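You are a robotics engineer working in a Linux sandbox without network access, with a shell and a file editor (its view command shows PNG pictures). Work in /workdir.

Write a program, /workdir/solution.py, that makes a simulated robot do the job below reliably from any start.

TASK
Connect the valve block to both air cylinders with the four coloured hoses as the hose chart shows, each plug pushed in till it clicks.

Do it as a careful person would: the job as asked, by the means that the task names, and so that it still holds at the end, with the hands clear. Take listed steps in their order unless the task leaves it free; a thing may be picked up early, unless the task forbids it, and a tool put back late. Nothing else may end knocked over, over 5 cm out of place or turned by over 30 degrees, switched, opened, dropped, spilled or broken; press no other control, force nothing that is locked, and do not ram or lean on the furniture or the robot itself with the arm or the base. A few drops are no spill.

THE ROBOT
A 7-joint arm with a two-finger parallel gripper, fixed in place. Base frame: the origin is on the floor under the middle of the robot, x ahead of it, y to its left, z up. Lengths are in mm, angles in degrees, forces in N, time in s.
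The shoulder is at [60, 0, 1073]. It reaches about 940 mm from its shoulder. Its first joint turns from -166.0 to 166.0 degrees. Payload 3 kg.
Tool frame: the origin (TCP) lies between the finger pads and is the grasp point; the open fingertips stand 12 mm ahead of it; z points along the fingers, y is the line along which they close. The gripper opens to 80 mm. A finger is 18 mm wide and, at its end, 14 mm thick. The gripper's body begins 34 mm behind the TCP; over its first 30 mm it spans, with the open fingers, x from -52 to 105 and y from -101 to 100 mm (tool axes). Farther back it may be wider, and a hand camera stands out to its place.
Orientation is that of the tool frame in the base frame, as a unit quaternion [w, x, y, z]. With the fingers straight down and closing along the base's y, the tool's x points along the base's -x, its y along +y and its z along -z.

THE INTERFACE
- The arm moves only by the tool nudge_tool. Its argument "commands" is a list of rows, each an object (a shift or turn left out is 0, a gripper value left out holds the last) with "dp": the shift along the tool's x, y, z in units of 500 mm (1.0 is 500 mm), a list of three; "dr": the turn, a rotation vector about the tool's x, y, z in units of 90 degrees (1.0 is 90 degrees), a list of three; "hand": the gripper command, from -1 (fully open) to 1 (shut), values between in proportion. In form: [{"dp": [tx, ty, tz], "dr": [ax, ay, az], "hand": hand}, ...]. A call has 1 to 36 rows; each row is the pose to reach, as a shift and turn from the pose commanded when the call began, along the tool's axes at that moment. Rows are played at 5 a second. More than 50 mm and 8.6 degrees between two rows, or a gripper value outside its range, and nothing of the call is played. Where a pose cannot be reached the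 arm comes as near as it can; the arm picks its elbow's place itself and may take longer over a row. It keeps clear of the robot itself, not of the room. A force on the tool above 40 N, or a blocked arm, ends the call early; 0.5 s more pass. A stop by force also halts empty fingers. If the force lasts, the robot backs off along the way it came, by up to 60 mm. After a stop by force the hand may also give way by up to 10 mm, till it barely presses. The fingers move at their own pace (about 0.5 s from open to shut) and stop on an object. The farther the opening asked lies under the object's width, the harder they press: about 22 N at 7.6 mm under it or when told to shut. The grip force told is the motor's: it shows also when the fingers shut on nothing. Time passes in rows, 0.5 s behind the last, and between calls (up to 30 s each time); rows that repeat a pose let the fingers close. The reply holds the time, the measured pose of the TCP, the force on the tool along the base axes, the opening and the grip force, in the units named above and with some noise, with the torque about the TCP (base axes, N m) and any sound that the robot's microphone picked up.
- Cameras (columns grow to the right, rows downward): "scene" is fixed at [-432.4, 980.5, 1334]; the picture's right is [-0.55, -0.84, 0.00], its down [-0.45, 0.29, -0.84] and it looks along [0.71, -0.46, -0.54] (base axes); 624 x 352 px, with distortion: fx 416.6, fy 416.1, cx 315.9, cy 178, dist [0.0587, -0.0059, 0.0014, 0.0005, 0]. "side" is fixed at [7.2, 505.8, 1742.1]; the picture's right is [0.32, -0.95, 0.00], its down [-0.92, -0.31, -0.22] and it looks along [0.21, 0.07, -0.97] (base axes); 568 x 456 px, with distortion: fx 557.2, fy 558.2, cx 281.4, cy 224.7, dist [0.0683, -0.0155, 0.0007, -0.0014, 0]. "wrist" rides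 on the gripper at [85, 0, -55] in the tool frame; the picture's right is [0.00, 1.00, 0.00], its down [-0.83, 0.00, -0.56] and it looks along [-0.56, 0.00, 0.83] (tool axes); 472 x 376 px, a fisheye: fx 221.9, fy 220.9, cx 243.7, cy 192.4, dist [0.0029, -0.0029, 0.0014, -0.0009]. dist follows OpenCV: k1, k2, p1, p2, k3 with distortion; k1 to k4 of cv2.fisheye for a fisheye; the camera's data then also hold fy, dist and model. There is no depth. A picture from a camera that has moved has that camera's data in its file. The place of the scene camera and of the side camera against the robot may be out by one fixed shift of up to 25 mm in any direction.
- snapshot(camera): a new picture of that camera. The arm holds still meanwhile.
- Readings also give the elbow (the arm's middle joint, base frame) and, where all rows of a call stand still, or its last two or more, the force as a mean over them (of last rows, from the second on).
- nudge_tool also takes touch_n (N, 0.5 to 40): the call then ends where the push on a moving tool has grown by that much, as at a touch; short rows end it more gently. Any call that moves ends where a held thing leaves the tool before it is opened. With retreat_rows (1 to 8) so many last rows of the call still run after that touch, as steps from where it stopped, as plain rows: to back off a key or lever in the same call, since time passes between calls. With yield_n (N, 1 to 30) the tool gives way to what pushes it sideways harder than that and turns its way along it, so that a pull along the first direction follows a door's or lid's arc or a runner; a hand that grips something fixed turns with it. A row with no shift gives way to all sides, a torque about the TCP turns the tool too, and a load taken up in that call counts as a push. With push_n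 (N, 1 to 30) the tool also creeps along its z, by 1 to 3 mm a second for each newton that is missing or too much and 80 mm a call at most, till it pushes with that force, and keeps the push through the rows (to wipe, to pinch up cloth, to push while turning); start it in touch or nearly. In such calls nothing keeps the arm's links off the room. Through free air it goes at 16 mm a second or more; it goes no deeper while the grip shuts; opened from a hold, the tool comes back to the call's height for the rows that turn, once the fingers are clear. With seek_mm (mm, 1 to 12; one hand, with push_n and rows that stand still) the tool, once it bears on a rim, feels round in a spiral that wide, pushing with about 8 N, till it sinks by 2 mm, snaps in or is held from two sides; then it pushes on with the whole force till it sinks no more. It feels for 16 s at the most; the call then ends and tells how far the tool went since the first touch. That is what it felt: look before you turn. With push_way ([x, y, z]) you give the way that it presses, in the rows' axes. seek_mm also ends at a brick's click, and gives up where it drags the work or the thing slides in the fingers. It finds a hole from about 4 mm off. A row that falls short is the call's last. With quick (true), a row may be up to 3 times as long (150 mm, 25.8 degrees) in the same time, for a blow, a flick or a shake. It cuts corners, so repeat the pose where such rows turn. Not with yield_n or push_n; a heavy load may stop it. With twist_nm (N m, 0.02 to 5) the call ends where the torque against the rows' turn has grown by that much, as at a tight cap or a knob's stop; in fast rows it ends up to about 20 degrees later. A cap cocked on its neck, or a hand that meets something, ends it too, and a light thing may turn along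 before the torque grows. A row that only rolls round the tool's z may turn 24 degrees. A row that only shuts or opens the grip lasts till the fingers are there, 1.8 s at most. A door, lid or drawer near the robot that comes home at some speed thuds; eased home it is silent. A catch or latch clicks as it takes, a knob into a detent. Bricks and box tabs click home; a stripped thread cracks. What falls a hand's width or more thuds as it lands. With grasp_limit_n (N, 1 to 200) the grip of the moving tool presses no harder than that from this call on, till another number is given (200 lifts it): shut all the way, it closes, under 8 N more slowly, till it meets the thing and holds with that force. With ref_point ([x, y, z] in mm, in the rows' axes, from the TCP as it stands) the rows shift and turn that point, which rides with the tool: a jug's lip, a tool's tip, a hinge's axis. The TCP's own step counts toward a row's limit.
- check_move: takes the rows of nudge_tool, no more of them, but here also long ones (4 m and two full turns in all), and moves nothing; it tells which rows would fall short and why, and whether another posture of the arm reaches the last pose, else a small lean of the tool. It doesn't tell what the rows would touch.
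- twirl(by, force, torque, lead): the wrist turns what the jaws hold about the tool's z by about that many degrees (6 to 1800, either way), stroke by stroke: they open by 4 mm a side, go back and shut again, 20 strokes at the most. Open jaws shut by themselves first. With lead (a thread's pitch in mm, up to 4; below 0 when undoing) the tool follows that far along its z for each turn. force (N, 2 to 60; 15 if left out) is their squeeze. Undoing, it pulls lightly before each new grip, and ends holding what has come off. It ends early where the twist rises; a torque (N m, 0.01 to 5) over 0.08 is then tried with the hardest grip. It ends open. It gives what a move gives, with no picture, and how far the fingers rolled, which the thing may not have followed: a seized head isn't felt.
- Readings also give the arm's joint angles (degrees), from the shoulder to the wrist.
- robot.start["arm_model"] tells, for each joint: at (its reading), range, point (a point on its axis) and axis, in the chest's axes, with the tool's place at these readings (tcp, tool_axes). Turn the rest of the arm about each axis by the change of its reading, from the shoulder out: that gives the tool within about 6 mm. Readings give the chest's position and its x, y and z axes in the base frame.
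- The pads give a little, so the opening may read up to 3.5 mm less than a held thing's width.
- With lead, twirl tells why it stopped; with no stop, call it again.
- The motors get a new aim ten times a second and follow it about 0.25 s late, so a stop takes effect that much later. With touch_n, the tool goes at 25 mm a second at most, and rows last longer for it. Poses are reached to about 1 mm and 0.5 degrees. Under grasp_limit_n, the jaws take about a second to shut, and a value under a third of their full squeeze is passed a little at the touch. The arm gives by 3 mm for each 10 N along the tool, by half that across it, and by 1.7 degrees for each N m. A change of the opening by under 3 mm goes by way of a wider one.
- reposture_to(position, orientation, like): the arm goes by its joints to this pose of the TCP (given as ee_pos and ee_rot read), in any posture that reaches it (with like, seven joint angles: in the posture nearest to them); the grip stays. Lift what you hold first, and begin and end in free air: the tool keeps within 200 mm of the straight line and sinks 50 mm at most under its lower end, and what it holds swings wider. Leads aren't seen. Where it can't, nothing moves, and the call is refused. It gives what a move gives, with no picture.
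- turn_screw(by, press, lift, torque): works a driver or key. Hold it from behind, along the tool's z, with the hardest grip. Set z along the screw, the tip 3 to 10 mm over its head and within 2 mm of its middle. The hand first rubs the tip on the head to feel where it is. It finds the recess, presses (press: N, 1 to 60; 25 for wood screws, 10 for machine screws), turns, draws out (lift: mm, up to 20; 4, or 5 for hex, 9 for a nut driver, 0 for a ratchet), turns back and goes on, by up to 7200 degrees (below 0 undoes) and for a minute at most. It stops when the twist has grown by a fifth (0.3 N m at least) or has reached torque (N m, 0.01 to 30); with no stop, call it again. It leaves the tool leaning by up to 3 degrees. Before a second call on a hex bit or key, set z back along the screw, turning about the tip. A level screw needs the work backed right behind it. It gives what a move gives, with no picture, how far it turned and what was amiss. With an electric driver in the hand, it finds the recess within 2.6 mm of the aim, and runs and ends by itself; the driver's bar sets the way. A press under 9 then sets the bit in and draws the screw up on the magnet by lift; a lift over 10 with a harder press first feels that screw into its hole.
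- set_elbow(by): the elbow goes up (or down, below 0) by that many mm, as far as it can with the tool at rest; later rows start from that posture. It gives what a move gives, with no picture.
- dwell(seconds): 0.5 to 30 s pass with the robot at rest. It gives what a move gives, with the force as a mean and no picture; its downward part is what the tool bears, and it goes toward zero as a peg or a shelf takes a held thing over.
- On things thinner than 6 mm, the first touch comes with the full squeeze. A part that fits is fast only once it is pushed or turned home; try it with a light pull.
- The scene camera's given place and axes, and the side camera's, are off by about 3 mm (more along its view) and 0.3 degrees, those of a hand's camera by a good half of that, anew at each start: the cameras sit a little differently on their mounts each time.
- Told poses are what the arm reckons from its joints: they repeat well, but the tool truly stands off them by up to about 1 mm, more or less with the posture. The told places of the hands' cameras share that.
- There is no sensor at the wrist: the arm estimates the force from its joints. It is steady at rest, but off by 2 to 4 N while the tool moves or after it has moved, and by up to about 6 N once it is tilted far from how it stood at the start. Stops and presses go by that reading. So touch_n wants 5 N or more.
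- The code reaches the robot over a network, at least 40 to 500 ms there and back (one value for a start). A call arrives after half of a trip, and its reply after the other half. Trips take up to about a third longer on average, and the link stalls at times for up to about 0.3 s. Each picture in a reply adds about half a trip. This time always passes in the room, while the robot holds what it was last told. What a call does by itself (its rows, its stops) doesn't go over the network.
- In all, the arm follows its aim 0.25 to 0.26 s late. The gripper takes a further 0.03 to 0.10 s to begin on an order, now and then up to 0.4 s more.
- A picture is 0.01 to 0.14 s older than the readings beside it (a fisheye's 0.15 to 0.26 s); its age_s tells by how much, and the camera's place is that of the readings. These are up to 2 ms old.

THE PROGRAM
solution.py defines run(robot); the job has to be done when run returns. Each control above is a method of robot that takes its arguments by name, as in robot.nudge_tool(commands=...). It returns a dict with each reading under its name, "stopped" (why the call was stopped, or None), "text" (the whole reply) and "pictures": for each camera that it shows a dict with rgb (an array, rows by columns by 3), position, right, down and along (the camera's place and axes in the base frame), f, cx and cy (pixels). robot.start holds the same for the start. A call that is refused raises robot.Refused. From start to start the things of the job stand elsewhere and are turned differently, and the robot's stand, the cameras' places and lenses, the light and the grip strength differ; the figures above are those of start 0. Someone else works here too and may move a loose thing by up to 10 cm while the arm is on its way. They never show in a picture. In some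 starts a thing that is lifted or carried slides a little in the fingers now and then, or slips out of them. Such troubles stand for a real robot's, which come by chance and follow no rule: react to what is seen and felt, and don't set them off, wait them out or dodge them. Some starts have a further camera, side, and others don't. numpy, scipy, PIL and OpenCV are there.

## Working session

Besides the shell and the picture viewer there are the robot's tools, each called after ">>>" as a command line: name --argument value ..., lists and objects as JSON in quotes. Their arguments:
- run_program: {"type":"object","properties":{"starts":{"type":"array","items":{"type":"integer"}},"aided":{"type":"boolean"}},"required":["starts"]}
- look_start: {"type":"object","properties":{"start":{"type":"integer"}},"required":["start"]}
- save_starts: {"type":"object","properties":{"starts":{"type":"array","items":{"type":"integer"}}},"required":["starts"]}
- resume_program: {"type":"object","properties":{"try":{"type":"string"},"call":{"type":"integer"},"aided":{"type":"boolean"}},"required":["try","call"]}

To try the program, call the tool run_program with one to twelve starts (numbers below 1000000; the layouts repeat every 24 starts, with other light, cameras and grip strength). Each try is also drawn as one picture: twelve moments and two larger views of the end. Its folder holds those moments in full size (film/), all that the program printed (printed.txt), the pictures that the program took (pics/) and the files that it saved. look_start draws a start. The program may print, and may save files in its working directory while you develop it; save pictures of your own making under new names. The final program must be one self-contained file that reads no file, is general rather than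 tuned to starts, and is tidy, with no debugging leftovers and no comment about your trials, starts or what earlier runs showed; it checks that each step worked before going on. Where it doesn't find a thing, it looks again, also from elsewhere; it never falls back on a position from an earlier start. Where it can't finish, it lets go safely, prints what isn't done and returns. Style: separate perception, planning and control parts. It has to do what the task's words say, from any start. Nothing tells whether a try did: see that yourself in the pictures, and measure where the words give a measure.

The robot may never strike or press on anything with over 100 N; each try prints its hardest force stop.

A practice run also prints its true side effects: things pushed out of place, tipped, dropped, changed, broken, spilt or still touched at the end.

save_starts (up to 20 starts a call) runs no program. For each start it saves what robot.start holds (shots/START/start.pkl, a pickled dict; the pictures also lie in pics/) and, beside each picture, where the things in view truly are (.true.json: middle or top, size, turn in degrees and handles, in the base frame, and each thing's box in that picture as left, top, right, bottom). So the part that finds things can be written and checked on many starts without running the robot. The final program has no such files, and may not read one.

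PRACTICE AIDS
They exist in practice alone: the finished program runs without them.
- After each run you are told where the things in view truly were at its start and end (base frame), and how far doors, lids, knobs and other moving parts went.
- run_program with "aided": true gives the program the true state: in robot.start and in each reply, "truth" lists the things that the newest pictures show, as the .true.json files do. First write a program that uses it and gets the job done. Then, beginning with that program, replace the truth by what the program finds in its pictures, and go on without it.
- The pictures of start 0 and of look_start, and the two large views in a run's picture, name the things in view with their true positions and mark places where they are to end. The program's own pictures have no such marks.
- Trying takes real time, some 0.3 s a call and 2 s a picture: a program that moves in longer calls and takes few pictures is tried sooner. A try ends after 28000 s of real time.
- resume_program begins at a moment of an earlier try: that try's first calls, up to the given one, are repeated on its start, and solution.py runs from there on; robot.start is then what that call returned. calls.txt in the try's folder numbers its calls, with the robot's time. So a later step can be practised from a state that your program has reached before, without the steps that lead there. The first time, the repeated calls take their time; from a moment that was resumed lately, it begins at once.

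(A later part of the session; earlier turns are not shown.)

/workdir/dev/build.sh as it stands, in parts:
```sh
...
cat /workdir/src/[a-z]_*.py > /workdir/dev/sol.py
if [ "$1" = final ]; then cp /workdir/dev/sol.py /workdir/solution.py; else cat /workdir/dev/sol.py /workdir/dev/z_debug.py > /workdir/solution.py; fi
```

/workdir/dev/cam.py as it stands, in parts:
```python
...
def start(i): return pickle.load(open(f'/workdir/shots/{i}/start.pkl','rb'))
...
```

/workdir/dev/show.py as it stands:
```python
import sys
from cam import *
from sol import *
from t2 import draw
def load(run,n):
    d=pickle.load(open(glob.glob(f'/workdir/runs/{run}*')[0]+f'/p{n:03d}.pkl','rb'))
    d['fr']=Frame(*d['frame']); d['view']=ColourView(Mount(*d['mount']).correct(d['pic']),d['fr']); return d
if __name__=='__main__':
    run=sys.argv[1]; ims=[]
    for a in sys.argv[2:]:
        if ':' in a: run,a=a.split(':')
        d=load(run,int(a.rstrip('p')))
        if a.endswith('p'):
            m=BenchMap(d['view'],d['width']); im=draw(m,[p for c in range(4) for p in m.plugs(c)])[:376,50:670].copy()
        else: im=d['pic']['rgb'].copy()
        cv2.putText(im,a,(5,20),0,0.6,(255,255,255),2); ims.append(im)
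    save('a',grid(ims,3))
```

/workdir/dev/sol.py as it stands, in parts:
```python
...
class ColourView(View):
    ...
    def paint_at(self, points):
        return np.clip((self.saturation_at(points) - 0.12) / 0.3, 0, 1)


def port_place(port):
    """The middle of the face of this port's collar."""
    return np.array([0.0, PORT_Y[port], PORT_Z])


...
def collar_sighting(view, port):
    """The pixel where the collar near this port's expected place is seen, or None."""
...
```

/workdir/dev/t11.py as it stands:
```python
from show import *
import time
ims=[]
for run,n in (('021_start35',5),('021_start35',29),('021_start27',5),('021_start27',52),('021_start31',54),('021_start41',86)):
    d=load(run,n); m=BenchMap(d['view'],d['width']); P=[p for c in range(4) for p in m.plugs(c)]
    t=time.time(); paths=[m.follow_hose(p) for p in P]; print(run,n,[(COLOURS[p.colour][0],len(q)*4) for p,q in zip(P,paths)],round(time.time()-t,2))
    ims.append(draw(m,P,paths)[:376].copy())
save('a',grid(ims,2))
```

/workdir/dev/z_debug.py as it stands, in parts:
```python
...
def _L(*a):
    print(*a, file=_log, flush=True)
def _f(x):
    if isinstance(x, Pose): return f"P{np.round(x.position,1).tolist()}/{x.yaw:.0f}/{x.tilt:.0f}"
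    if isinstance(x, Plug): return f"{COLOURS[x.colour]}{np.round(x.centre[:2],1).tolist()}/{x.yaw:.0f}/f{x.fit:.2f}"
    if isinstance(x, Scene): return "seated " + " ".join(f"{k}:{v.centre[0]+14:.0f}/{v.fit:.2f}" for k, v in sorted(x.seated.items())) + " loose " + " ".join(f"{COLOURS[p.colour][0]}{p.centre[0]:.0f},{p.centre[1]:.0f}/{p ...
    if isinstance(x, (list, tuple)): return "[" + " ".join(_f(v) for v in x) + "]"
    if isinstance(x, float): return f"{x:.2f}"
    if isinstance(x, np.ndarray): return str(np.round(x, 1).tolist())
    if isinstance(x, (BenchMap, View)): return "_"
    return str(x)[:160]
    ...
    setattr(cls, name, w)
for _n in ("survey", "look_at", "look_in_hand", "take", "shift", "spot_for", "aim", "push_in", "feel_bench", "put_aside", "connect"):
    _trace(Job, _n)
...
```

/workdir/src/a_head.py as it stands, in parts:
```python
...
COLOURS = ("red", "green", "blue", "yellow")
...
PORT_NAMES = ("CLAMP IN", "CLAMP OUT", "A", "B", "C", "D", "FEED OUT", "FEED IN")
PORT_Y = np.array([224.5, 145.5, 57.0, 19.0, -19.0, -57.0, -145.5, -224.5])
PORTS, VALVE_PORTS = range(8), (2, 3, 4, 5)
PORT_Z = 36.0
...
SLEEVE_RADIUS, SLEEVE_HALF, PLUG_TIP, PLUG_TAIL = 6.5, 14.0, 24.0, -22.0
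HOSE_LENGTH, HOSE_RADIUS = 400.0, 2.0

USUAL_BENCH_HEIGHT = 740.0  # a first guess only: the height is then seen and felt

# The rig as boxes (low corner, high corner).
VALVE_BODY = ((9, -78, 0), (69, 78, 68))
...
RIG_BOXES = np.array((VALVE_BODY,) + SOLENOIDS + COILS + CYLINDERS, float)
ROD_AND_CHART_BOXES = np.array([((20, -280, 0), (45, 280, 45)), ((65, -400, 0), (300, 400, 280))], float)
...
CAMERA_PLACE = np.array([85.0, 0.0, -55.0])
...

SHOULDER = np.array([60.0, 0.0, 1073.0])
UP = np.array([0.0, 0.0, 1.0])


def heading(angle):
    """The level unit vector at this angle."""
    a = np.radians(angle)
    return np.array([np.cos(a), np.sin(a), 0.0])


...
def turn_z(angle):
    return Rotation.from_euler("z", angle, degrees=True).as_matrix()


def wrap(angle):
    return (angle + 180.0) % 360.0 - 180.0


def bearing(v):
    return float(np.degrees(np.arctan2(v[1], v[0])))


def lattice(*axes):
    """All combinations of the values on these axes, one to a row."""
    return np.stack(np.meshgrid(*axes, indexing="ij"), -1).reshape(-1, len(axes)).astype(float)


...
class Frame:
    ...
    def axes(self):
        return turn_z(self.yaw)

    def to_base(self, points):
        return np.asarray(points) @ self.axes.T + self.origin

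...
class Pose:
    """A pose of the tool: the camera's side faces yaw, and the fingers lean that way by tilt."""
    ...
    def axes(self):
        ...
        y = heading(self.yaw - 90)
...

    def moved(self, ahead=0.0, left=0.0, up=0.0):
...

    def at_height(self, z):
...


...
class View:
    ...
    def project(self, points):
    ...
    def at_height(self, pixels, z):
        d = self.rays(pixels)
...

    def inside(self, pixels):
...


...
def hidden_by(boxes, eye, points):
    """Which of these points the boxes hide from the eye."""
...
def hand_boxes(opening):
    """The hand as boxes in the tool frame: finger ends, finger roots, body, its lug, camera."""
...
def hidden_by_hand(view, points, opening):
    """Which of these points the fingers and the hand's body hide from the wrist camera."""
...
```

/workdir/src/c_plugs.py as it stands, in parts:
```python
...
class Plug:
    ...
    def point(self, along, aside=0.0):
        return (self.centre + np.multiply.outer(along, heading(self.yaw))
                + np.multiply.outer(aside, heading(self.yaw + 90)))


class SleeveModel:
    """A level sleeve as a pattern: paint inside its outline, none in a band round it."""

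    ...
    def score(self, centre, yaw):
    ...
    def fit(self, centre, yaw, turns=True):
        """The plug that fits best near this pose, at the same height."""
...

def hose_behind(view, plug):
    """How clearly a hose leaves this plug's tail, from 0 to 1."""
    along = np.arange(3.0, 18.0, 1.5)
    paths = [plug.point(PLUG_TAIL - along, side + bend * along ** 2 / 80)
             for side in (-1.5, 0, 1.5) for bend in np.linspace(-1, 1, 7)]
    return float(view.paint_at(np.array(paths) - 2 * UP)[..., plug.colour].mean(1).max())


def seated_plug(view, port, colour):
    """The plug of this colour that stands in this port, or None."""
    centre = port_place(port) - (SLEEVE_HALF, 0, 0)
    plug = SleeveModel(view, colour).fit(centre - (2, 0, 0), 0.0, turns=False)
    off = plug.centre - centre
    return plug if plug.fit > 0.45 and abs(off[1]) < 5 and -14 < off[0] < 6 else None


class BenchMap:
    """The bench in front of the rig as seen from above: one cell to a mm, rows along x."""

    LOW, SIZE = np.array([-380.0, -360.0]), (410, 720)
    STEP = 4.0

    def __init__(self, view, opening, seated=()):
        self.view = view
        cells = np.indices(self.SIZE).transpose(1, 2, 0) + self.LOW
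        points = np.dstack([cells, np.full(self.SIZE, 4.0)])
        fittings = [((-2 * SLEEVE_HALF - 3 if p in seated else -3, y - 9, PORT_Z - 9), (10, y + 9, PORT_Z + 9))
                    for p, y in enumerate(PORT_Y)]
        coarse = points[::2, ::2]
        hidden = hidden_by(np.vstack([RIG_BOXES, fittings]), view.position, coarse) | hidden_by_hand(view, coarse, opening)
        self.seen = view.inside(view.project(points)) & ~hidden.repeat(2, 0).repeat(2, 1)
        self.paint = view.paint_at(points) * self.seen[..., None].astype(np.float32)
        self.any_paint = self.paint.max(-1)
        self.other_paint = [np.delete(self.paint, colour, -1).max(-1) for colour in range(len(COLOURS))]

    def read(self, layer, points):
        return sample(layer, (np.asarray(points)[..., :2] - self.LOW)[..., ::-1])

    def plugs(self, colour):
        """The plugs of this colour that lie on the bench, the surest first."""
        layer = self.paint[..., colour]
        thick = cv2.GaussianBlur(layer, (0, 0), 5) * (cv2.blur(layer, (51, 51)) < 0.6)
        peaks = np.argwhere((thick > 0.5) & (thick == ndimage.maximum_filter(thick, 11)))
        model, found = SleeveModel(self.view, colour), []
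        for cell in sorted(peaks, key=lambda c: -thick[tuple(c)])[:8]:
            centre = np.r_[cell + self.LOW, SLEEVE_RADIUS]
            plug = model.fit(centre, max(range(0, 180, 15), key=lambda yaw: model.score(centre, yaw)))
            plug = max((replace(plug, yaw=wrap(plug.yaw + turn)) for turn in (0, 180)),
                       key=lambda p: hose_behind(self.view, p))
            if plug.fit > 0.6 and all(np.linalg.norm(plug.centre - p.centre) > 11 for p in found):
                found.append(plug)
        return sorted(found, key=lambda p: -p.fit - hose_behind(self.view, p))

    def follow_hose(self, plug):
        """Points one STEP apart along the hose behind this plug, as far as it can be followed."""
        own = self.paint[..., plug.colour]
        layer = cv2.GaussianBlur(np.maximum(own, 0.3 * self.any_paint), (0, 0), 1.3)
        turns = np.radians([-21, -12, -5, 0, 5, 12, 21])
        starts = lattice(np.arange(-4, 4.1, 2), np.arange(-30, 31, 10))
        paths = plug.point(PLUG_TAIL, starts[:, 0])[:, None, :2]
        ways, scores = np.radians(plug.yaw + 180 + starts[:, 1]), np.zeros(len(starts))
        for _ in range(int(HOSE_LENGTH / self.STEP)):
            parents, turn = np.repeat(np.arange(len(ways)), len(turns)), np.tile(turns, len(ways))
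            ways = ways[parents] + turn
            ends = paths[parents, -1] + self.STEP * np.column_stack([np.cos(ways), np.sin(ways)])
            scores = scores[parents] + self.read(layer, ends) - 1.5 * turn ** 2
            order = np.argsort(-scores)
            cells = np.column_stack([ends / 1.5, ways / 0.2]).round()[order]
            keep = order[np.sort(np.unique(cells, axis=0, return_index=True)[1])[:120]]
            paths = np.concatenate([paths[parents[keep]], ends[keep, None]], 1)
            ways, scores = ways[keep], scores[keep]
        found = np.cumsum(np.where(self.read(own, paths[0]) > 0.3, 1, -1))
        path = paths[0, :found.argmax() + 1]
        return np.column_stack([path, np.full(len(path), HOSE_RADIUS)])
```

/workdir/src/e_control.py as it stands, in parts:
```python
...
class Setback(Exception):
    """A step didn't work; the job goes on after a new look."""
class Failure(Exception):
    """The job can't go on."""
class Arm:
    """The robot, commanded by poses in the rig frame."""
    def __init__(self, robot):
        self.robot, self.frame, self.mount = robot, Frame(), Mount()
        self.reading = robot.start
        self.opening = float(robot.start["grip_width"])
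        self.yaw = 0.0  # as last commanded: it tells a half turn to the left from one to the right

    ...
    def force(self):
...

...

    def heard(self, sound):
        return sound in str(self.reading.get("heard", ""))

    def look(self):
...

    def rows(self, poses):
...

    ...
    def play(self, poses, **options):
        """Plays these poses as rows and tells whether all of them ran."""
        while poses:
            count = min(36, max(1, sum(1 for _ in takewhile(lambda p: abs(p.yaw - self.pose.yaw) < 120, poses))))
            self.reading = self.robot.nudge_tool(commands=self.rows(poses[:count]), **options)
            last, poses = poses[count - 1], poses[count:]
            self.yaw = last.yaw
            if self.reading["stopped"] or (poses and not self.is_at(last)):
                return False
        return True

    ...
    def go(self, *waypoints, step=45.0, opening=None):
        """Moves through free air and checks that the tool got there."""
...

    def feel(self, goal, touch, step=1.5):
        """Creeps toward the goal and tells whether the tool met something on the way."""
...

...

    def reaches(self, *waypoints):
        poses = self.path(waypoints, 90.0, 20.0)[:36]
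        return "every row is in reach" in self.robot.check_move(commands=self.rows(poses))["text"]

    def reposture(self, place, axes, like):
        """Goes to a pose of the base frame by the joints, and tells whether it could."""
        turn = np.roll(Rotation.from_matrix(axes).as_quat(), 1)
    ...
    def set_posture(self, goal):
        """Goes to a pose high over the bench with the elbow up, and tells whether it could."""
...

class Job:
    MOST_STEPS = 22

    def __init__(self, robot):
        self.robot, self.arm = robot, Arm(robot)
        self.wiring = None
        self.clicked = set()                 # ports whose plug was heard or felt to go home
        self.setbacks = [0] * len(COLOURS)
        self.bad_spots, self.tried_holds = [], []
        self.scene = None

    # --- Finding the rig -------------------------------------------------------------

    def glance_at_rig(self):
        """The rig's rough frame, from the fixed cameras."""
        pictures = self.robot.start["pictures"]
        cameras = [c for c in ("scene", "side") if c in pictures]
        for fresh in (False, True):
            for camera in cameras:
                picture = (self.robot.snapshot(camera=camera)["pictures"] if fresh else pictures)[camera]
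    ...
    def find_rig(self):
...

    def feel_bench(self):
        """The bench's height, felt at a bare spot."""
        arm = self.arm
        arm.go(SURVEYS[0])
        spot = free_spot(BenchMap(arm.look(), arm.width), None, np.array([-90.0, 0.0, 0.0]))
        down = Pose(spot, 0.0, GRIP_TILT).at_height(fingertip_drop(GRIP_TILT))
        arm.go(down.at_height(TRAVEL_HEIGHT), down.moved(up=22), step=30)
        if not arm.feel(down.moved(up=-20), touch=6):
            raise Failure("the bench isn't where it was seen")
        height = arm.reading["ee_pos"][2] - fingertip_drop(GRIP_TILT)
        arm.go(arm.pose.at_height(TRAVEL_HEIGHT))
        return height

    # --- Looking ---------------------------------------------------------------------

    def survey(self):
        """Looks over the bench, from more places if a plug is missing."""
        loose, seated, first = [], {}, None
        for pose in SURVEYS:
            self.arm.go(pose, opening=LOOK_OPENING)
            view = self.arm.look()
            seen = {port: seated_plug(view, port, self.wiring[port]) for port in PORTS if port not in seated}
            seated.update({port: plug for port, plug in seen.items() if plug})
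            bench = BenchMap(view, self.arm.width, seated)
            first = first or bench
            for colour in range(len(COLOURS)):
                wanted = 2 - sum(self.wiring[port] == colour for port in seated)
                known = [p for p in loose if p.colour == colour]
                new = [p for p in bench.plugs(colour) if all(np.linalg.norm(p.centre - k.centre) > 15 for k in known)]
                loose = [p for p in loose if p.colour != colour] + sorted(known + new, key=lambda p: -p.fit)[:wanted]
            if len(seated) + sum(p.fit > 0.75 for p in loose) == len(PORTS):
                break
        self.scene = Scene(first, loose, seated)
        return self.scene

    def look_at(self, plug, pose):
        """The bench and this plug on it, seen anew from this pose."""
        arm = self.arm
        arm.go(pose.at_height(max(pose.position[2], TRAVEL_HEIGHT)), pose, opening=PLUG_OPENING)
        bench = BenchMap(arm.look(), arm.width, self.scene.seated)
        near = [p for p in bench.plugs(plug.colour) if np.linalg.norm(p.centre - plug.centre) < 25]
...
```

```bash
cd /workdir; cp -r src src_v1; python3 - <<'P'
p='src/a_head.py'; s=open(p).read()
s=s.replace("HOSE_LENGTH, HOSE_RADIUS = 400.0, 2.0","HOSE_LENGTH, HOSE_RADIUS = 390.0, 2.0  # from tail to tail")
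s=s.replace('''USUAL_BENCH_HEIGHT = 740.0  # a first guess only: the height is then seen and felt
''','''USUAL_BENCH_HEIGHT = 740.0  # a first guess only: the height is then seen and felt
BENCH_FRONT, BENCH_RIGHT = -290.0, -300.0
''')
open(p,'w').write(s)

p='src/c_plugs.py'; s=open(p).read()
s=s.replace('''                + np.multiply.outer(aside, heading(self.yaw + 90)))
''','''                + np.multiply.outer(aside, heading(self.yaw + 90)))

    def reversed(self):
        return replace(self, yaw=wrap(self.yaw + 180))
''')
i,j=s.index('def hose_behind'),s.index('def seated_plug')
s=s[:i]+'''def hose_behind(view, plug, gap=3.0):
    """How clearly a hose runs on from this far behind the plug's tail, from 0 to 1."""
    along = np.arange(gap, 18.0, 1.5)
    paths = [plug.point(PLUG_TAIL - along, side + bend * (along - gap) ** 2 / 60)
             for side in (-1.5, 0, 1.5) for bend in np.linspace(-1, 1, 7)]
    return float(view.paint_at(np.array(paths) - 2 * UP)[..., plug.colour].mean(1).max())


def hose_near(view, colour, place, yaw):
    """The middle and direction of the piece of hose that runs by this place about this way, or None."""
    aside, turn = lattice(np.arange(-12, 12.1, 0.5), np.arange(-24, 25, 4)).T
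    along = np.arange(-10, 10.1, 2)
    offsets = np.stack([np.outer(np.cos(np.radians(turn)), along),
                        np.outer(np.sin(np.radians(turn)), along) + aside[:, None]], -1)
    points = np.r_[place[:2], HOSE_RADIUS] + offsets @ turn_z(yaw).T[:2]
    paint = sum(view.paint_at(points + side * heading(yaw + 90))[..., colour] for side in (-1.5, 0, 1.5)).mean(1) / 3
    best = np.argmax(paint - 0.01 * np.abs(aside) - 0.002 * np.abs(turn))
    return (place + aside[best] * heading(yaw + 90), yaw + turn[best]) if paint[best] > 0.4 else None


'''+s[j:]
i,j=s.index('class BenchMap'),s.index('    def read(self')
s=s[:i]+'''class BenchMap:
    """The bench in front of the rig as seen from above: one cell to a mm, rows along x."""

    LOW, SIZE = np.array([-400.0, -360.0]), (430, 720)
    STEP = 4.0

    def __init__(self, view, opening, seated):
        self.view = view
        cells = np.indices(self.SIZE).transpose(1, 2, 0) + self.LOW
        points = np.dstack([cells, np.full(self.SIZE, 4.0)])
        fittings = [((-2 * SLEEVE_HALF - 3 if p in seated else -3, y - 9, PORT_Z - 9), (10, y + 9, PORT_Z + 9))
                    for p, y in enumerate(PORT_Y)]
        coarse = points[::2, ::2]
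        hidden = hidden_by(np.vstack([RIG_BOXES, fittings]), view.position, coarse) | hidden_by_hand(view, coarse, opening)
        self.seen = view.inside(view.project(points)) & ~hidden.repeat(2, 0).repeat(2, 1)
        self.paint = view.paint_at(points)
        # A connected hose slopes down from its ports.
        slope = np.dstack([cells, np.interp(cells[..., 0], (-190, -60), (4.0, PORT_Z))])
        connected = [c for c in range(len(COLOURS)) if sum(p.colour == c for p in seated.values()) == 2]
        self.paint[..., connected] = view.paint_at(slope)[..., connected]
        self.paint *= self.seen[..., None]
        self.any_paint = self.paint.max(-1)
        self.other_paint = [np.delete(self.paint, colour, -1).max(-1) for colour in range(len(COLOURS))]

'''+s[j:]
i,j=s.index('    def plugs(self'),s.index('    def follow_hose')
s=s[:i]+'''    def room(self, layer, points):
        """How far these points are from the nearest paint in this layer."""
        return self.read(cv2.distanceTransform((layer < 0.5).astype(np.uint8), cv2.DIST_L2, 5), points)

    def plugs(self, colour):
        """The plugs of this colour that lie on the bench, the surest first."""
        layer = self.paint[..., colour]
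        thick = cv2.GaussianBlur(layer, (0, 0), 5) * (cv2.blur(layer, (51, 51)) < 0.6)
        peaks = np.argwhere((thick > 0.45) & (thick == ndimage.maximum_filter(thick, 11)))
        model, found = SleeveModel(self.view, colour), []
        for cell in sorted(peaks, key=lambda c: -thick[tuple(c)])[:8]:
            centre = np.r_[cell + self.LOW, SLEEVE_RADIUS]
            plug = model.fit(centre, max(range(0, 180, 15), key=lambda yaw: model.score(centre, yaw)))
            plug = max((plug.reversed(), plug.reversed().reversed()), key=lambda p: hose_behind(self.view, p))
            # A sleeve ends its hose: what has hose on both sides is a blurred bend.
            plug.fit -= 0.5 * max(hose_behind(self.view, plug.reversed(), gap=-2.0) - 0.3, 0)
            if plug.fit > 0.55 and all(np.linalg.norm(plug.centre - p.centre) > 11 for p in found):
                found.append(plug)
        return sorted(found, key=lambda p: -p.fit - 0.3 * hose_behind(self.view, p))

'''+s[j:]
s=s.replace("        paths = plug.point(PLUG_TAIL, starts[:, 0])[:, None, :2]\n","""        tails = self.view.at_height(self.view.project(plug.point(PLUG_TAIL, starts[:, 0])), 4.0)
        paths = tails[:, None, :2]
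""")
open(p,'w').write(s)
P
cat > src/d_plan.py <<'P'

# ======================================================================================
# Planning: where to look, what to take next and how
# ======================================================================================

GRIP_TILT = 25.0        # the fingers lean so far that the camera passes over the coils
PLUG_OPENING, HOSE_OPENING, LOOK_OPENING = 22.0, 13.0, 24.0
FINGER_THICKNESS = 14.0
CLEARANCE = 1.0         # between the fingertips and the bench in a grip
STAND_OFF = 42.0        # from the plug's tip to its port, for a last look at both
CARRY_HEIGHT, TRAVEL_HEIGHT = 90.0, 120.0
PLUG_SPACING = 52.0     # of a hose that hangs by its bend
BEND_TO_PLUGS = 185.0   # of a hose that lies in a U


def fingertip_drop(tilt):
    """How far the fingers' lowest edge lies under the TCP."""
    return 12 * np.cos(np.radians(tilt)) + 10 * np.sin(np.radians(tilt))


def on_bench(place, yaw, tilt=0.0):
    """The pose with the fingertips just clear of the bench at this place."""
    return Pose(place, yaw, tilt).at_height(fingertip_drop(tilt) + CLEARANCE)


def camera_at(x, y, z, yaw=0.0, tilt=GRIP_TILT):
    """The tool's pose that puts the wrist camera at this place."""
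    pose = Pose(np.array([x, y, z], float), yaw, tilt)
    return replace(pose, position=pose.position - pose.axes @ CAMERA_PLACE)


OVERVIEWS = (camera_at(-120, 0, 385, tilt=45), camera_at(-60, 0, 300, tilt=60), camera_at(-200, 0, 420, tilt=55))
PORT_VIEWS = (camera_at(-125, 170, 175, -20, 45), camera_at(-70, 0, 200, 0, 25), camera_at(-125, -170, 175, 20, 45))
SURVEYS = (camera_at(-120, 0, 315, tilt=12), camera_at(-120, 190, 250, tilt=15), camera_at(-120, -190, 250, tilt=15))
INSPECTIONS = ((camera_at(-45, 125, 190), (0, 1, 2, 3)), (camera_at(-45, -125, 190), (4, 5, 6, 7)))


@dataclass
class Scene:
    """What a survey showed: the bench, the loose plugs, and the plugs that stand in their ports."""
    wiring: list
    bench: BenchMap
    loose: list
    seated: dict

    def ports(self, colour):
        """This hose's ports, the left one first."""
        return [port for port in PORTS if self.wiring[port] == colour]

    def free_ports(self, colour):
        return [port for port in self.ports(colour) if port not in self.seated]

    def loose_plugs(self, colour):
        """This hose's loose plugs, the left one first."""
        return sorted((p for p in self.loose if p.colour == colour), key=lambda p: -p.centre[1])

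    def mate(self, colour, plug=None):
        """This hose's seated plug, else its loose plug other than the given one, else None."""
        mates = [p for p in self.seated.values() if p.colour == colour]
        mates += [p for p in self.loose_plugs(colour) if plug and np.linalg.norm(p.centre - plug.centre) > 11]
        return mates[0] if mates else None


# --- Grips ---------------------------------------------------------------------------

def hand_is_clear(pose, opening, seated, margin=5.0):
    """Whether the hand at this pose keeps off the rig and the plugs in it."""
    skin = np.vstack([lattice(*[np.linspace(a, b, int((b - a) / 10) + 2) for a, b in zip(*box)])
                      for box in hand_boxes(opening)])
    points = skin @ pose.axes.T + pose.position
    fittings = [((-45 if p in seated else 0, y - 7, PORT_Z - 7), (10, y + 7, PORT_Z + 7)) for p, y in enumerate(PORT_Y)]
    return not any(((points > low - margin) & (points < high + margin)).all(1).any()
                   for low, high in np.vstack([RIG_BOXES, ROD_AND_CHART_BOXES, fittings]))


def clutter(bench, layer, thing, along, aside):
    """The painted area (mm^2) in the two strips beside a thing's axis."""
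    grid = lattice(np.arange(*along), np.r_[np.arange(*aside), -np.arange(*aside)])
    return float((bench.read(layer, thing.point(*grid.T)) > 0.5).sum())


def under_fingers(bench, thing, radius, opening, along):
    """The area of hoses and plugs that the fingers would meet beside this thing."""
    blur = np.linalg.norm(thing.centre - bench.view.position) / 100
    outside = opening / 2 + FINGER_THICKNESS + 2
    return max(clutter(bench, bench.paint[..., thing.colour], thing, along, (radius + 1.5 + blur, outside)),
               clutter(bench, bench.other_paint[thing.colour], thing, along, (0.5, outside)))


def plug_grip(bench, plug, seated):
    """The pose in which the fingers take this plug ready to be pushed in; None if it doesn't lie free."""
    covered = clutter(bench, bench.other_paint[plug.colour], plug, (-SLEEVE_HALF, SLEEVE_HALF), (0.5, 6)) > 12
    if covered or abs(plug.yaw) > 85 or plug.centre[0] < BENCH_FRONT + 10 or plug.centre[1] < BENCH_RIGHT + 10:
        return None
    for along in (-3.5, -1.0, -6.0, 1.5):
        pose = on_bench(plug.point(along), plug.yaw, GRIP_TILT)
        free = under_fingers(bench, plug, SLEEVE_RADIUS, PLUG_OPENING, (along - 7, along + 13)) < 8
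        if free and hand_is_clear(pose, PLUG_OPENING, seated):
            return pose
    return None


@dataclass
class Hold:
    """An upright grip on a sleeve or on the hose behind it, to lay them elsewhere."""
    pose: Pose
    flip: float    # the tool's yaw when the hose runs from the fingers toward the rig
    behind: float  # how far it lies behind the plug's tail
    cost: float

    @property
    def on_sleeve(self):
        return self.behind < 0

    @property
    def opening(self):
        return PLUG_OPENING if self.on_sleeve else HOSE_OPENING


def upright_holds(piece, behind, cost):
    """The two ways to hold a piece of hose or sleeve with the wrist inside its range."""
    overhang = max(BENCH_FRONT - piece.centre[0], BENCH_RIGHT - piece.centre[1])
    for flip in (0, -180):
        yaw = (piece.yaw + flip + 270) % 360 - 270
        pose = on_bench(piece.centre, yaw).moved(up=-7.0 if overhang > 25 else 0.0)
        if -215 < yaw < 60:
            yield Hold(pose, flip, behind, cost + 0.05 * abs(yaw + 45) + 0.1 * max(overhang, 0))


def sleeve_holds(bench, plug):
    for along in (0.0, -4.0, 4.0):
        piece = replace(plug, centre=plug.point(along))
        beside = under_fingers(bench, piece, SLEEVE_RADIUS, PLUG_OPENING, (-11, 12))
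        over = clutter(bench, bench.other_paint[plug.colour], piece, (-11, 12), (0.5, 6))
        yield from upright_holds(piece, PLUG_TAIL - along, abs(along) + 4 * over + 30 * (beside > 6) + beside / 4)


def hose_holds(bench, end, best_place, from_other_end=False):
    """Holds on the hose that leaves this plug, the better the nearer to that far behind a plug's tail."""
    path = bench.follow_hose(end)
    for k in range(3, len(path) - 3):
        if bench.read(bench.paint[..., end.colour], path[k - 2:k + 3]).min() > 0.25:
            piece, behind = Plug(end.colour, path[k], bearing(path[k - 3] - path[k + 3])), k * bench.STEP
            if from_other_end:
                piece, behind = piece.reversed(), max(HOSE_LENGTH - behind, 0)
            near = under_fingers(bench, piece, HOSE_RADIUS + 3, HOSE_OPENING, (-12, 13))
            yield from upright_holds(piece, behind, 10 + 0.4 * abs(behind - best_place) + 2 * max(near - 4, 0))


def best_holds(holds, seated, tried):
    """A few different holds that keep the hand off the rig, the most promising first."""
    def cost(hold):
        return hold.cost + 40 * sum(np.linalg.norm(hold.pose.position - place) < 14 for place in tried)

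    chosen = []
    for hold in sorted(holds, key=cost):
        new = all(np.linalg.norm(hold.pose.position - h.pose.position) > 15 or abs(hold.pose.yaw - h.pose.yaw) > 30
                  for h in chosen)
        if len(chosen) < 8 and new and hand_is_clear(hold.pose, hold.opening, seated, margin=3.0):
            chosen.append(replace(hold, cost=cost(hold)))
    return chosen


def bend_holds(scene, colour, tried):
    """Holds near the middle of a hose that has no end in a port."""
    holds = [hold for plug in scene.loose_plugs(colour) for hold in hose_holds(scene.bench, plug, HOSE_LENGTH / 2)]
    return best_holds(holds, scene.seated, tried)


# --- Places and ways -----------------------------------------------------------------

@dataclass
class Landing:
    """Where a hose is laid out: the point between its plugs, and the way they point."""
    centre: np.ndarray
    yaw: float
    cost: float


def landings(scene, colour):
    """Places near its ports where this hose can lie with both plugs free, the best first."""
    x, y, yaw = lattice((-85, -100, -115), np.arange(-255, 261, 5), (-20, 0, 20)).T
    centres = np.column_stack([x, y, np.zeros_like(x)])
    ahead, left = (np.array([heading(angle + turn) for angle in yaw]) for turn in (0, 90))
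    sleeves = np.array([[centres + side * PLUG_SPACING / 2 * left + along * ahead for along in (-12, 12)]
                        for side in (-1, 1)])
    bends, others = centres - BEND_TO_PLUGS * ahead, scene.bench.other_paint[colour]
    off = np.abs(y - PORT_Y[scene.ports(colour)].mean())
    cost = (5 * np.maximum(45 - scene.bench.room(others, sleeves).min(1), 0).sum(0)
            + np.maximum(30 - scene.bench.room(others, bends), 0)
            + 0.2 * off + 3 * np.maximum(off - 125, 0) + 0.6 * (x.max() - x) + 0.8 * np.abs(yaw)
            + 5 * np.maximum(np.abs(bends[:, 1]) - 265, 0))
    return [Landing(centres[k], yaw[k], cost[k]) for k in np.argsort(cost)]


def way_to_lay_out(hold, landing):
    """Up till the hose hangs free, over to the landing, and down backward so that it falls into a U."""
    hang = max(hold.behind, HOSE_LENGTH - hold.behind) + 20 + fingertip_drop(0)
    extra = (hang - BEND_TO_PLUGS - 42) / 2  # by which the longer leg lands ahead of the middle
    ahead, yaw = heading(landing.yaw), landing.yaw - 90
    touch = Pose(landing.centre + 32 * ahead, yaw).at_height(hang + 10)
    down = on_bench(landing.centre - (BEND_TO_PLUGS + extra) * ahead, yaw)
    lifted = replace(hold.pose, position=np.array([-190.0, hold.pose.position[1], hang + 55]))
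    across = Pose(np.array([-170.0, landing.centre[1], hang + 55]), yaw)
    return [hold.pose.moved(up=25), lifted, across, touch.moved(up=25), touch,
            replace(down, position=down.position + 12 * ahead + 28 * UP), down]


def free_spot(scene, colour, port, mate, behind=0.0, avoid=()):
    """Where the plug for this port can lie free, pointing at the rig, on its own side of its mate."""
    spots = lattice(np.arange(-220, -84, 5), np.arange(-255, 281, 5), (SLEEVE_RADIUS,))
    cost = 8 * np.maximum(45 - scene.bench.room(scene.bench.other_paint[colour], spots), 0)
    cost += 0.2 * np.abs(spots[:, 1] - PORT_Y[port]) + 0.5 * np.abs(spots[:, 0] + 100)
    cost += 2 * np.maximum(BENCH_FRONT + 20 - (spots[:, 0] - behind), 0)
    for place in avoid:
        cost += 3 * np.maximum(30 - np.linalg.norm(spots - place, axis=1), 0)
    if mate:
        side = 1 if port == scene.ports(colour)[0] else -1
        span = spots - (behind, 0, 0) - mate.point(PLUG_TAIL)
        cost += 10 * np.maximum(np.linalg.norm(span, axis=1) + behind - (HOSE_LENGTH - 110), 0)
        cost += 4 * np.maximum(75 - side * span[:, 1], 0)
    return spots[cost.argmin()]


def way_to_lay_plug(start, down):
    """Carries a plug to this pose tip first, so that its hose trails behind."""
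    run_up = replace(down, position=down.position - (30, 0, 0))
    return [start.moved(up=15), start.at_height(CARRY_HEIGHT), run_up.at_height(CARRY_HEIGHT), run_up.moved(up=35), down]


def way_to_lay_end(hold, spot, anchor):
    """Lays a plug that hangs from the fingers by its hose at this spot, without drawing the hose taut."""
    hang = hold.behind - PLUG_TAIL + PLUG_TIP
    over = Pose(spot + (10, 0, 0), hold.flip).at_height(hang + 20)
    down = on_bench(spot - (hold.behind - PLUG_TAIL, 0, 0), hold.flip)
    way = [hold.pose.moved(up=25), hold.pose.at_height(hang + 45), over.moved(up=25), over, down]
    leash = HOSE_LENGTH - 25 - hold.behind
    spans = [pose.position - anchor for pose in way]
    way[1:] = [replace(pose, position=anchor + span * min(1.0, leash / np.linalg.norm(span)))
               for pose, span in zip(way[1:], spans[1:])]
    return way[:-1] + [on_bench(way[-1].position, hold.flip)]


# --- What to do next -----------------------------------------------------------------

def first_end(scene, colour, both_free):
    """The plug of a laid-out hose to connect first and its port, or None if the hose doesn't lie fit.
    The left plug goes to the left port, so that the hose isn't twisted, and clear of the other plug."""
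    plugs, ports = scene.loose_plugs(colour), scene.ports(colour)
    free = [plug_grip(scene.bench, plug, scene.seated) is not None for plug in plugs]
    if len(plugs) < 2 or (both_free and not all(free)):
        return None
    spans = (PORT_Y[ports[0]] - plugs[1].centre[1], plugs[0].centre[1] - PORT_Y[ports[1]])
    ends = [k for k in (0, 1) if free[k] and (45 < spans[k] < 270 or not both_free)]
    first = min(ends, key=lambda k: abs(spans[k] - 130), default=None)
    return None if first is None else (plugs[first], ports[first])


def next_hose(scene, on_top, tries, tried_holds):
    """The hose to work on. One that is begun, or lies ready on top of the others, is finished first,
    so that the hoses don't get plaited; else the one that is easiest to lay out."""
    def cost(colour):
        if len(scene.free_ports(colour)) == 1:
            return -1000
        if colour == on_top and first_end(scene, colour, tries[colour] < 2):
            return -500
        holds = bend_holds(scene, colour, tried_holds)
        return holds[0].cost + landings(scene, colour)[0].cost if holds else 1000

    return min((c for c in range(len(COLOURS)) if scene.free_ports(c)), key=lambda c: cost(c) + 120 * tries[c])
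P
python3 - <<'P'
p='/workdir/src/e_control.py'; s=open(p).read()
s=s.replace('self.opening = float(robot.start["grip_width"])','self.opening = min(float(robot.start["grip_width"]), 80.0)')
s=s.replace('''            self.reading = self.robot.nudge_tool(commands=self.rows(poses[:count]), **options)
''','''            try:
                self.reading = self.robot.nudge_tool(commands=self.rows(poses[:count]), **options)
            except self.robot.Refused as refusal:
                raise Setback(f"a move was refused ({refusal})") from refusal
''')
s=s.replace('''        poses = self.path(waypoints, 90.0, 20.0)[:36]
        return "every row is in reach" in self.robot.check_move(commands=self.rows(poses))["text"]
''','''        """Whether the arm can follow this whole way."""
        wrists = self.frame.to_base([p.position - HAND_LENGTH * p.axes[:, 2] for p in waypoints])
        if np.linalg.norm(wrists - SHOULDER, axis=1).max() > WRIST_REACH:
            return False
        poses = self.path(waypoints, 120.0, 45.0)[:36]
        try:
            return "every row is in reach" in self.robot.check_move(commands=self.rows(poses))["text"]
        except self.robot.Refused:
            return False
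''')
i=s.index('class Job:'); j=s.index('    # --- Finding the rig')
s=s[:i]+'''class Job:
    MOST_STEPS = 30

    def __init__(self, robot):
        self.robot, self.arm = robot, Arm(robot)
        self.wiring, self.scene = None, None
        self.clicked = set()             # the ports whose plug was heard to go home
        self.on_top = None               # the hose that was laid out last
        self.tries = [0] * len(COLOURS)  # the steps spent on each hose since a plug went in
        self.tried_holds, self.tried_spots = [], []

'''+s[j:]
i=s.index('    def feel_bench')
s=s[:i]+'''    def feel_bench(self):
        """The bench's height, felt at a bare spot."""
        arm = self.arm
        arm.go(SURVEYS[0])
        bench = BenchMap(arm.look(), arm.width, {})
        spots = lattice(np.arange(-220, -69, 10), np.arange(-200, 251, 10), (0,))
        best = np.argmax(np.minimum(bench.room(bench.any_paint, spots), 50) - 0.03 * np.abs(spots[:, 1]))
        down = on_bench(spots[best], 0.0, GRIP_TILT)
        arm.go(down.at_height(TRAVEL_HEIGHT), down.moved(up=22), step=30)
        if not (arm.feel(down.moved(up=5), touch=6, step=2.5) or arm.feel(down.moved(up=-15), touch=6, step=0.8)):
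            raise Failure("the bench isn't where it was seen")
        height = arm.reading["ee_pos"][2] - fingertip_drop(GRIP_TILT)
        arm.go(arm.pose.at_height(TRAVEL_HEIGHT))
        return height

    # --- Looking ---------------------------------------------------------------------

    def survey(self):
        """Looks over the bench, from more places if a plug is missing."""
        arm, loose, seated, benches = self.arm, [], {}, []
        for pose in SURVEYS:
            arm.go(pose, opening=LOOK_OPENING)
            if not benches and arm.is_wound_up():
                arm.set_posture(pose)
            view = arm.look()
            seen = {port: seated_plug(view, port, self.wiring[port]) for port in PORTS if port not in seated}
            seated.update({port: plug for port, plug in seen.items() if plug})
            benches.append(BenchMap(view, arm.width, seated))
            for colour in range(len(COLOURS)):
                wanted = 2 - sum(plug.colour == colour for plug in seated.values())
                known = [p for p in loose if p.colour == colour]
                loose = [p for p in loose if p.colour != colour]
                for plug in sorted(known + benches[-1].plugs(colour), key=lambda p: -p.fit) if wanted else ():
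                    same = [p for p in loose if p.colour == colour]
                    if len(same) < wanted and all(np.linalg.norm(plug.centre - p.centre) > 12 for p in same):
                        loose.append(plug)
            if len(seated) + sum(p.fit > 0.7 for p in loose) == len(PORTS):
                break
        self.clicked &= set(seated)
        self.scene = Scene(self.wiring, benches[0], loose, seated)
        return self.scene

    def look_at(self, plug):
        """The bench and this plug on it, seen from close above; None for the plug if it isn't made out."""
        arm = self.arm
        x, y = plug.point(-4.0)[:2]
        pose = camera_at(min(x, -45), y, 165, float(np.clip(plug.yaw, -45, 20)))
        if not arm.reaches(pose):
            pose = camera_at(np.clip(x, -180, -45), np.clip(y, -220, 260), 200, tilt=10)
        arm.go(pose.at_height(max(pose.position[2], TRAVEL_HEIGHT)), pose, opening=PLUG_OPENING)
        bench = BenchMap(arm.look(), arm.width, self.scene.seated)
        return bench, next((p for p in bench.plugs(plug.colour) if np.linalg.norm(p.centre - plug.centre) < 20), None)

    def look_in_hand(self, colour, depth):
        """A view, the held plug in it, and how far its middle stands ahead of the camera."""
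        view, pose = self.arm.look(), self.arm.pose
        plug = SleeveModel(view, colour).fit(pose.moved(ahead=3, up=-depth).position, pose.yaw, turns=False)
        return view, plug, float((plug.centre - view.position) @ heading(pose.yaw))

    # --- Taking and laying down ------------------------------------------------------

    def take(self, pose, opening, size):
        """Comes down to this pose and shuts the fingers on a thing of this size.
        Returns how far over the pose they were held up."""
        arm = self.arm
        self.tried_holds.append(pose.position)
        arm.go(pose.at_height(max(arm.pose.position[2] - 20, 60)), pose.moved(up=30), step=30, opening=opening)
        arm.go(pose.moved(up=16), step=8)
        if arm.feel(pose, touch=6, step=2):
            arm.play([arm.pose.moved(up=CLEARANCE)])
        elif arm.pose.position[2] > pose.position[2] + 0.4:
            arm.feel(pose, touch=6)
        held_up = arm.pose.position[2] - max(pose.position[2], on_bench(pose.position, 0, pose.tilt).position[2])
        if held_up > size / 2 - 0.5:
            raise Setback("a finger came down on something")
        arm.grip(0.0)
        if not max(size - 3.5, 1.0) < arm.width < size + 0.8:
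            raise Setback(f"the fingers shut to {arm.width:.1f} mm instead of {size:.0f}")
        return held_up

    def take_hold(self, hold, colour):
        """Takes a sleeve or, after a last look along it, a hose."""
        arm, pose = self.arm, hold.pose
        arm.go(pose.at_height(TRAVEL_HEIGHT), opening=hold.opening)
        if hold.on_sleeve:
            return self.take(pose, hold.opening, 2 * SLEEVE_RADIUS)
        arm.go(pose.at_height(75))
        found = hose_near(arm.look(), colour, pose.position, pose.yaw)
        if not found:
            self.tried_holds.append(pose.position)
            raise Setback(f"the {COLOURS[colour]} hose isn't where it was")
        return self.take(Pose(*found), hold.opening, 2 * HOSE_RADIUS)

    def carry(self, way, opening):
        """Carries what the fingers hold along this way, sets it down at its end, and lets go."""
        arm = self.arm
        arm.go(*way[:-1], way[-1].moved(up=14), step=22)
        arm.feel(way[-1].moved(up=1), touch=6, step=3)
        arm.grip(opening)
        arm.go(arm.pose.at_height(TRAVEL_HEIGHT))

    def lay_out(self, colour):
        """Lifts a loose hose out by its bend and lays it on top of the others, near its ports."""
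        arm, scene = self.arm, self.scene
        places = landings(scene, colour)
        for hold in bend_holds(scene, colour, self.tried_holds):
            approach = (hold.pose.at_height(TRAVEL_HEIGHT), hold.pose)
            ways = (way for way in (way_to_lay_out(hold, place) for place in places) if arm.spans(*way))
            way = next((way for way in islice(ways, 3) if arm.reaches(*approach, *way)), None)
            if way:
                self.on_top = None
                self.take_hold(hold, colour)
                self.carry(way, HOSE_OPENING + 6)
                self.on_top = colour
                return
        self.on_top = colour
        raise Setback(f"the fingers can't get at the {COLOURS[colour]} hose")

    def spot_for(self, colour, port, plug, behind=0.0):
        spot = free_spot(self.scene, colour, port, self.scene.mate(colour, plug), behind, self.tried_spots)
        self.tried_spots.append(spot)
        return spot

    def put_aside(self, plug, port):
        """Lays the held plug at a free spot, to take it anew."""
        down = on_bench(self.spot_for(plug.colour, port, plug), 0.0, GRIP_TILT)
        self.carry(way_to_lay_plug(self.arm.pose, down), PLUG_OPENING)

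    def free_end(self, colour, port, bench, plug):
        """Takes a hose's second plug by its sleeve or its hose and lays it at a free spot.
        If the plug isn't seen, the hose is followed from its seated end."""
        arm, scene, mate = self.arm, self.scene, self.scene.mate(colour)
        holds = list(hose_holds(scene.bench, plug or mate, 30.0, from_other_end=not plug))
        holds += sleeve_holds(bench, plug) if plug else []
        for hold in best_holds(holds, scene.seated, self.tried_holds):
            spot = self.spot_for(colour, port, plug, hold.behind - PLUG_TAIL)
            way = (way_to_lay_plug(hold.pose, on_bench(spot, hold.flip)) if hold.on_sleeve
                   else way_to_lay_end(hold, spot, mate.point(PLUG_TAIL)))
            if arm.reaches(hold.pose.at_height(TRAVEL_HEIGHT), hold.pose, *way):
                self.take_hold(hold, colour)
                return self.carry(way, hold.opening + 4)
            self.tried_spots.pop()
        raise Setback(f"the fingers can't get at the {COLOURS[colour]} plug")

    # --- Plugging in -----------------------------------------------------------------

    def connect(self, plug, grip, port):
        arm = self.arm
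        if self.take(grip, PLUG_OPENING, 2 * SLEEVE_RADIUS) > 2.0:
            self.put_aside(plug, port)
            raise Setback("the plug was held by the very fingertips")
        depth = arm.pose.position[2] - SLEEVE_RADIUS
        _, held, ahead = self.look_in_hand(plug.colour, depth)
        if held.fit < 0.6:
            raise Setback("the plug isn't seen in the fingers")
        stand = Pose(port_place(port) + (-STAND_OFF - PLUG_TIP - 3, 0, depth), 0.0, GRIP_TILT)
        arm.go(arm.pose.moved(up=15), arm.pose.at_height(CARRY_HEIGHT), stand.at_height(CARRY_HEIGHT), stand, step=25)
        for rise in (0.0, 2.5, -2.5):
            view, held, now_ahead = self.look_in_hand(plug.colour, depth)
            if arm.width < 2 * SLEEVE_RADIUS - 3.5:
                raise Setback("the plug slipped out of the fingers")
            if held.fit < 0.6 or abs(now_ahead - ahead) > 2.6:
                self.put_aside(plug, port)
                raise Setback("the plug slid in the fingers")
            if self.push_in(self.aim(view, held, port).moved(up=rise)):
                return self.let_go_at_port(port)
            arm.go(arm.pose.moved(ahead=-8), stand, step=12)
        self.put_aside(plug, port)
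        raise Setback(f"the plug didn't go into {PORT_NAMES[port]}")

    def aim(self, view, held, port):
        """The tool's pose at which the held plug's tip is at the mouth of this port."""
        mouth = port_place(port)
        pixel = collar_sighting(view, port)
        if pixel is not None:
            mouth[1] += np.clip(view.at_height(pixel, PORT_Z)[1] - mouth[1], -2.5, 2.5)
        pose = self.arm.pose
        return Pose(mouth - (PLUG_TIP, 0, 0) + turn_z(-pose.yaw) @ (pose.position - held.centre), 0.0, GRIP_TILT)

    def push_in(self, mouth):
        """Pushes the held plug in from this pose and tells whether it clicked."""
        arm = self.arm
        arm.go(mouth.moved(ahead=-7), step=12)
        arm.feel(mouth.moved(ahead=18), touch=22)
        return arm.heard("snap")

    def let_go_at_port(self, port):
        arm = self.arm
        self.clicked.add(port)
        self.tries, self.tried_holds, self.tried_spots = [0] * len(COLOURS), [], []
        arm.play([arm.pose.moved(ahead=0.3 * arm.force[0])] * 2)
        arm.grip(LOOK_OPENING)
        arm.go(arm.pose.moved(ahead=-4, up=30), arm.pose.moved(ahead=-25).at_height(TRAVEL_HEIGHT), step=25)

    def plug_in(self, plug, port):
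        """Looks at the plug and connects it if it lies free. Else returns the bench and the plug as seen."""
        bench, plug = self.look_at(plug)
        grip = plug and plug_grip(bench, plug, self.scene.seated)
        failures = grip and sum(np.linalg.norm(grip.position - place) < 5 for place in self.tried_holds)
        if grip and failures < 2 and self.arm.reaches(grip.at_height(60), grip):
            return self.connect(plug, grip, port)
        return bench, plug

    # --- The whole job ---------------------------------------------------------------

    def step(self, scene):
        colour = next_hose(scene, self.on_top, self.tries, self.tried_holds)
        ports, plugs = scene.free_ports(colour), scene.loose_plugs(colour)
        first = len(ports) == 2 and colour == self.on_top and first_end(scene, colour, self.tries[colour] < 2)
        self.tries[colour] += 1
        if len(ports) == 1:
            stuck = self.plug_in(plugs[0], ports[0]) if plugs else (scene.bench, None)
            if stuck:
                self.free_end(colour, ports[0], *stuck)
        elif not first or self.plug_in(*first):
            self.lay_out(colour)

    def clear_hand(self):
        """Sets down what the fingers still hold, opens them and goes up."""
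        arm = self.arm
        if arm.opening == 0 and arm.width > 1 and arm.pose.position[2] > 25:
            place = np.clip(arm.pose.position, (BENCH_FRONT + 40, BENCH_RIGHT + 50, 0), (-90, 260, np.inf))
            over = replace(arm.pose, position=place)
            arm.play(arm.path([over, over.at_height(min(place[2], 55))], 20))
            arm.feel(over.at_height(22), touch=6, step=4)
        arm.grip(LOOK_OPENING)
        if arm.pose.position[2] < TRAVEL_HEIGHT:
            arm.play(arm.path([arm.pose.at_height(TRAVEL_HEIGHT)], 20))

    def work(self):
        self.find_rig()
        for _ in range(self.MOST_STEPS):
            try:
                scene = self.survey()
                if len(scene.seated) == len(PORTS):
                    return
                self.step(scene)
            except Setback as setback:
                print(f"Trying again: {setback}.")
                self.clear_hand()
        raise Failure("too many steps went wrong")


def run(robot):
    job = Job(robot)
    try:
        job.work()
        print("All four hoses are connected.")
    except (Failure, Setback) as trouble:
        job.clear_hand()
        print(f"Not done: {trouble}.")
'''
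s=s.replace('''    def reaches(self, *waypoints):
        """Whether the arm can follow this whole way."""
        wrists = self.frame.to_base([p.position - HAND_LENGTH * p.axes[:, 2] for p in waypoints])
        if np.linalg.norm(wrists - SHOULDER, axis=1).max() > WRIST_REACH:
            return False
''','''    def spans(self, *waypoints):
        """Whether the arm is long enough for these poses."""
        wrists = self.frame.to_base([p.position - HAND_LENGTH * p.axes[:, 2] for p in waypoints])
        return np.linalg.norm(wrists - SHOULDER, axis=1).max() < WRIST_REACH

    def reaches(self, *waypoints):
        """Whether the arm can follow this whole way."""
''')
s=s.replace('''    def heard(self, sound):''','''    def is_wound_up(self):
        """Whether the upper arm has rolled toward the end of its range."""
        return abs(self.reading["joint angles"][2]) > 100

    def heard(self, sound):''')
open(p,'w').write(s)
p='/workdir/src/a_head.py'; s=open(p).read()
s=s.replace("SHOULDER = np.array([60.0, 0.0, 1073.0])\n","SHOULDER = np.array([60.0, 0.0, 1073.0])\nHAND_LENGTH, WRIST_REACH = 207.0, 785.0  # from the TCP to the wrist, and from there to the shoulder\n")
open(p,'w').write(s)
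p='/workdir/dev/z_debug.py'; s=open(p).read()
s=s.replace('"take", "shift", "spot_for"','"take", "take_hold", "lay_out", "free_end", "spot_for"')
s=s.replace('''    if isinstance(x, (list, tuple))''','''    if isinstance(x, Hold): return f"H{x.behind:.0f}@{_f(x.pose)}c{x.cost:.0f}"
    if isinstance(x, (list, tuple))''')
s+='''
_carry = Job.carry
def _c(self, way, opening):
    _L("carry to", _f(way[-3]), _f(way[-1])); _carry(self, way, opening)
Job.carry = _c
'''
open(p,'w').write(s)
P
cat > dev/brief.sh <<'Q'
#!/bin/bash
# brief log of a try
python3 - "$@" <<'P'
import sys,re,glob
for run in sorted(glob.glob('/workdir/runs/'+sys.argv[1]+'*')):
    print('==',run.split('/')[-1]); line=''; full=len(sys.argv)>2; last=''
    for l in open(run+'/log.txt'):
        l=l.rstrip()
        if m:=re.match(r'\s+#\d+ pic (\d+)',l): pic=m[1]
        elif l.startswith('survey'):
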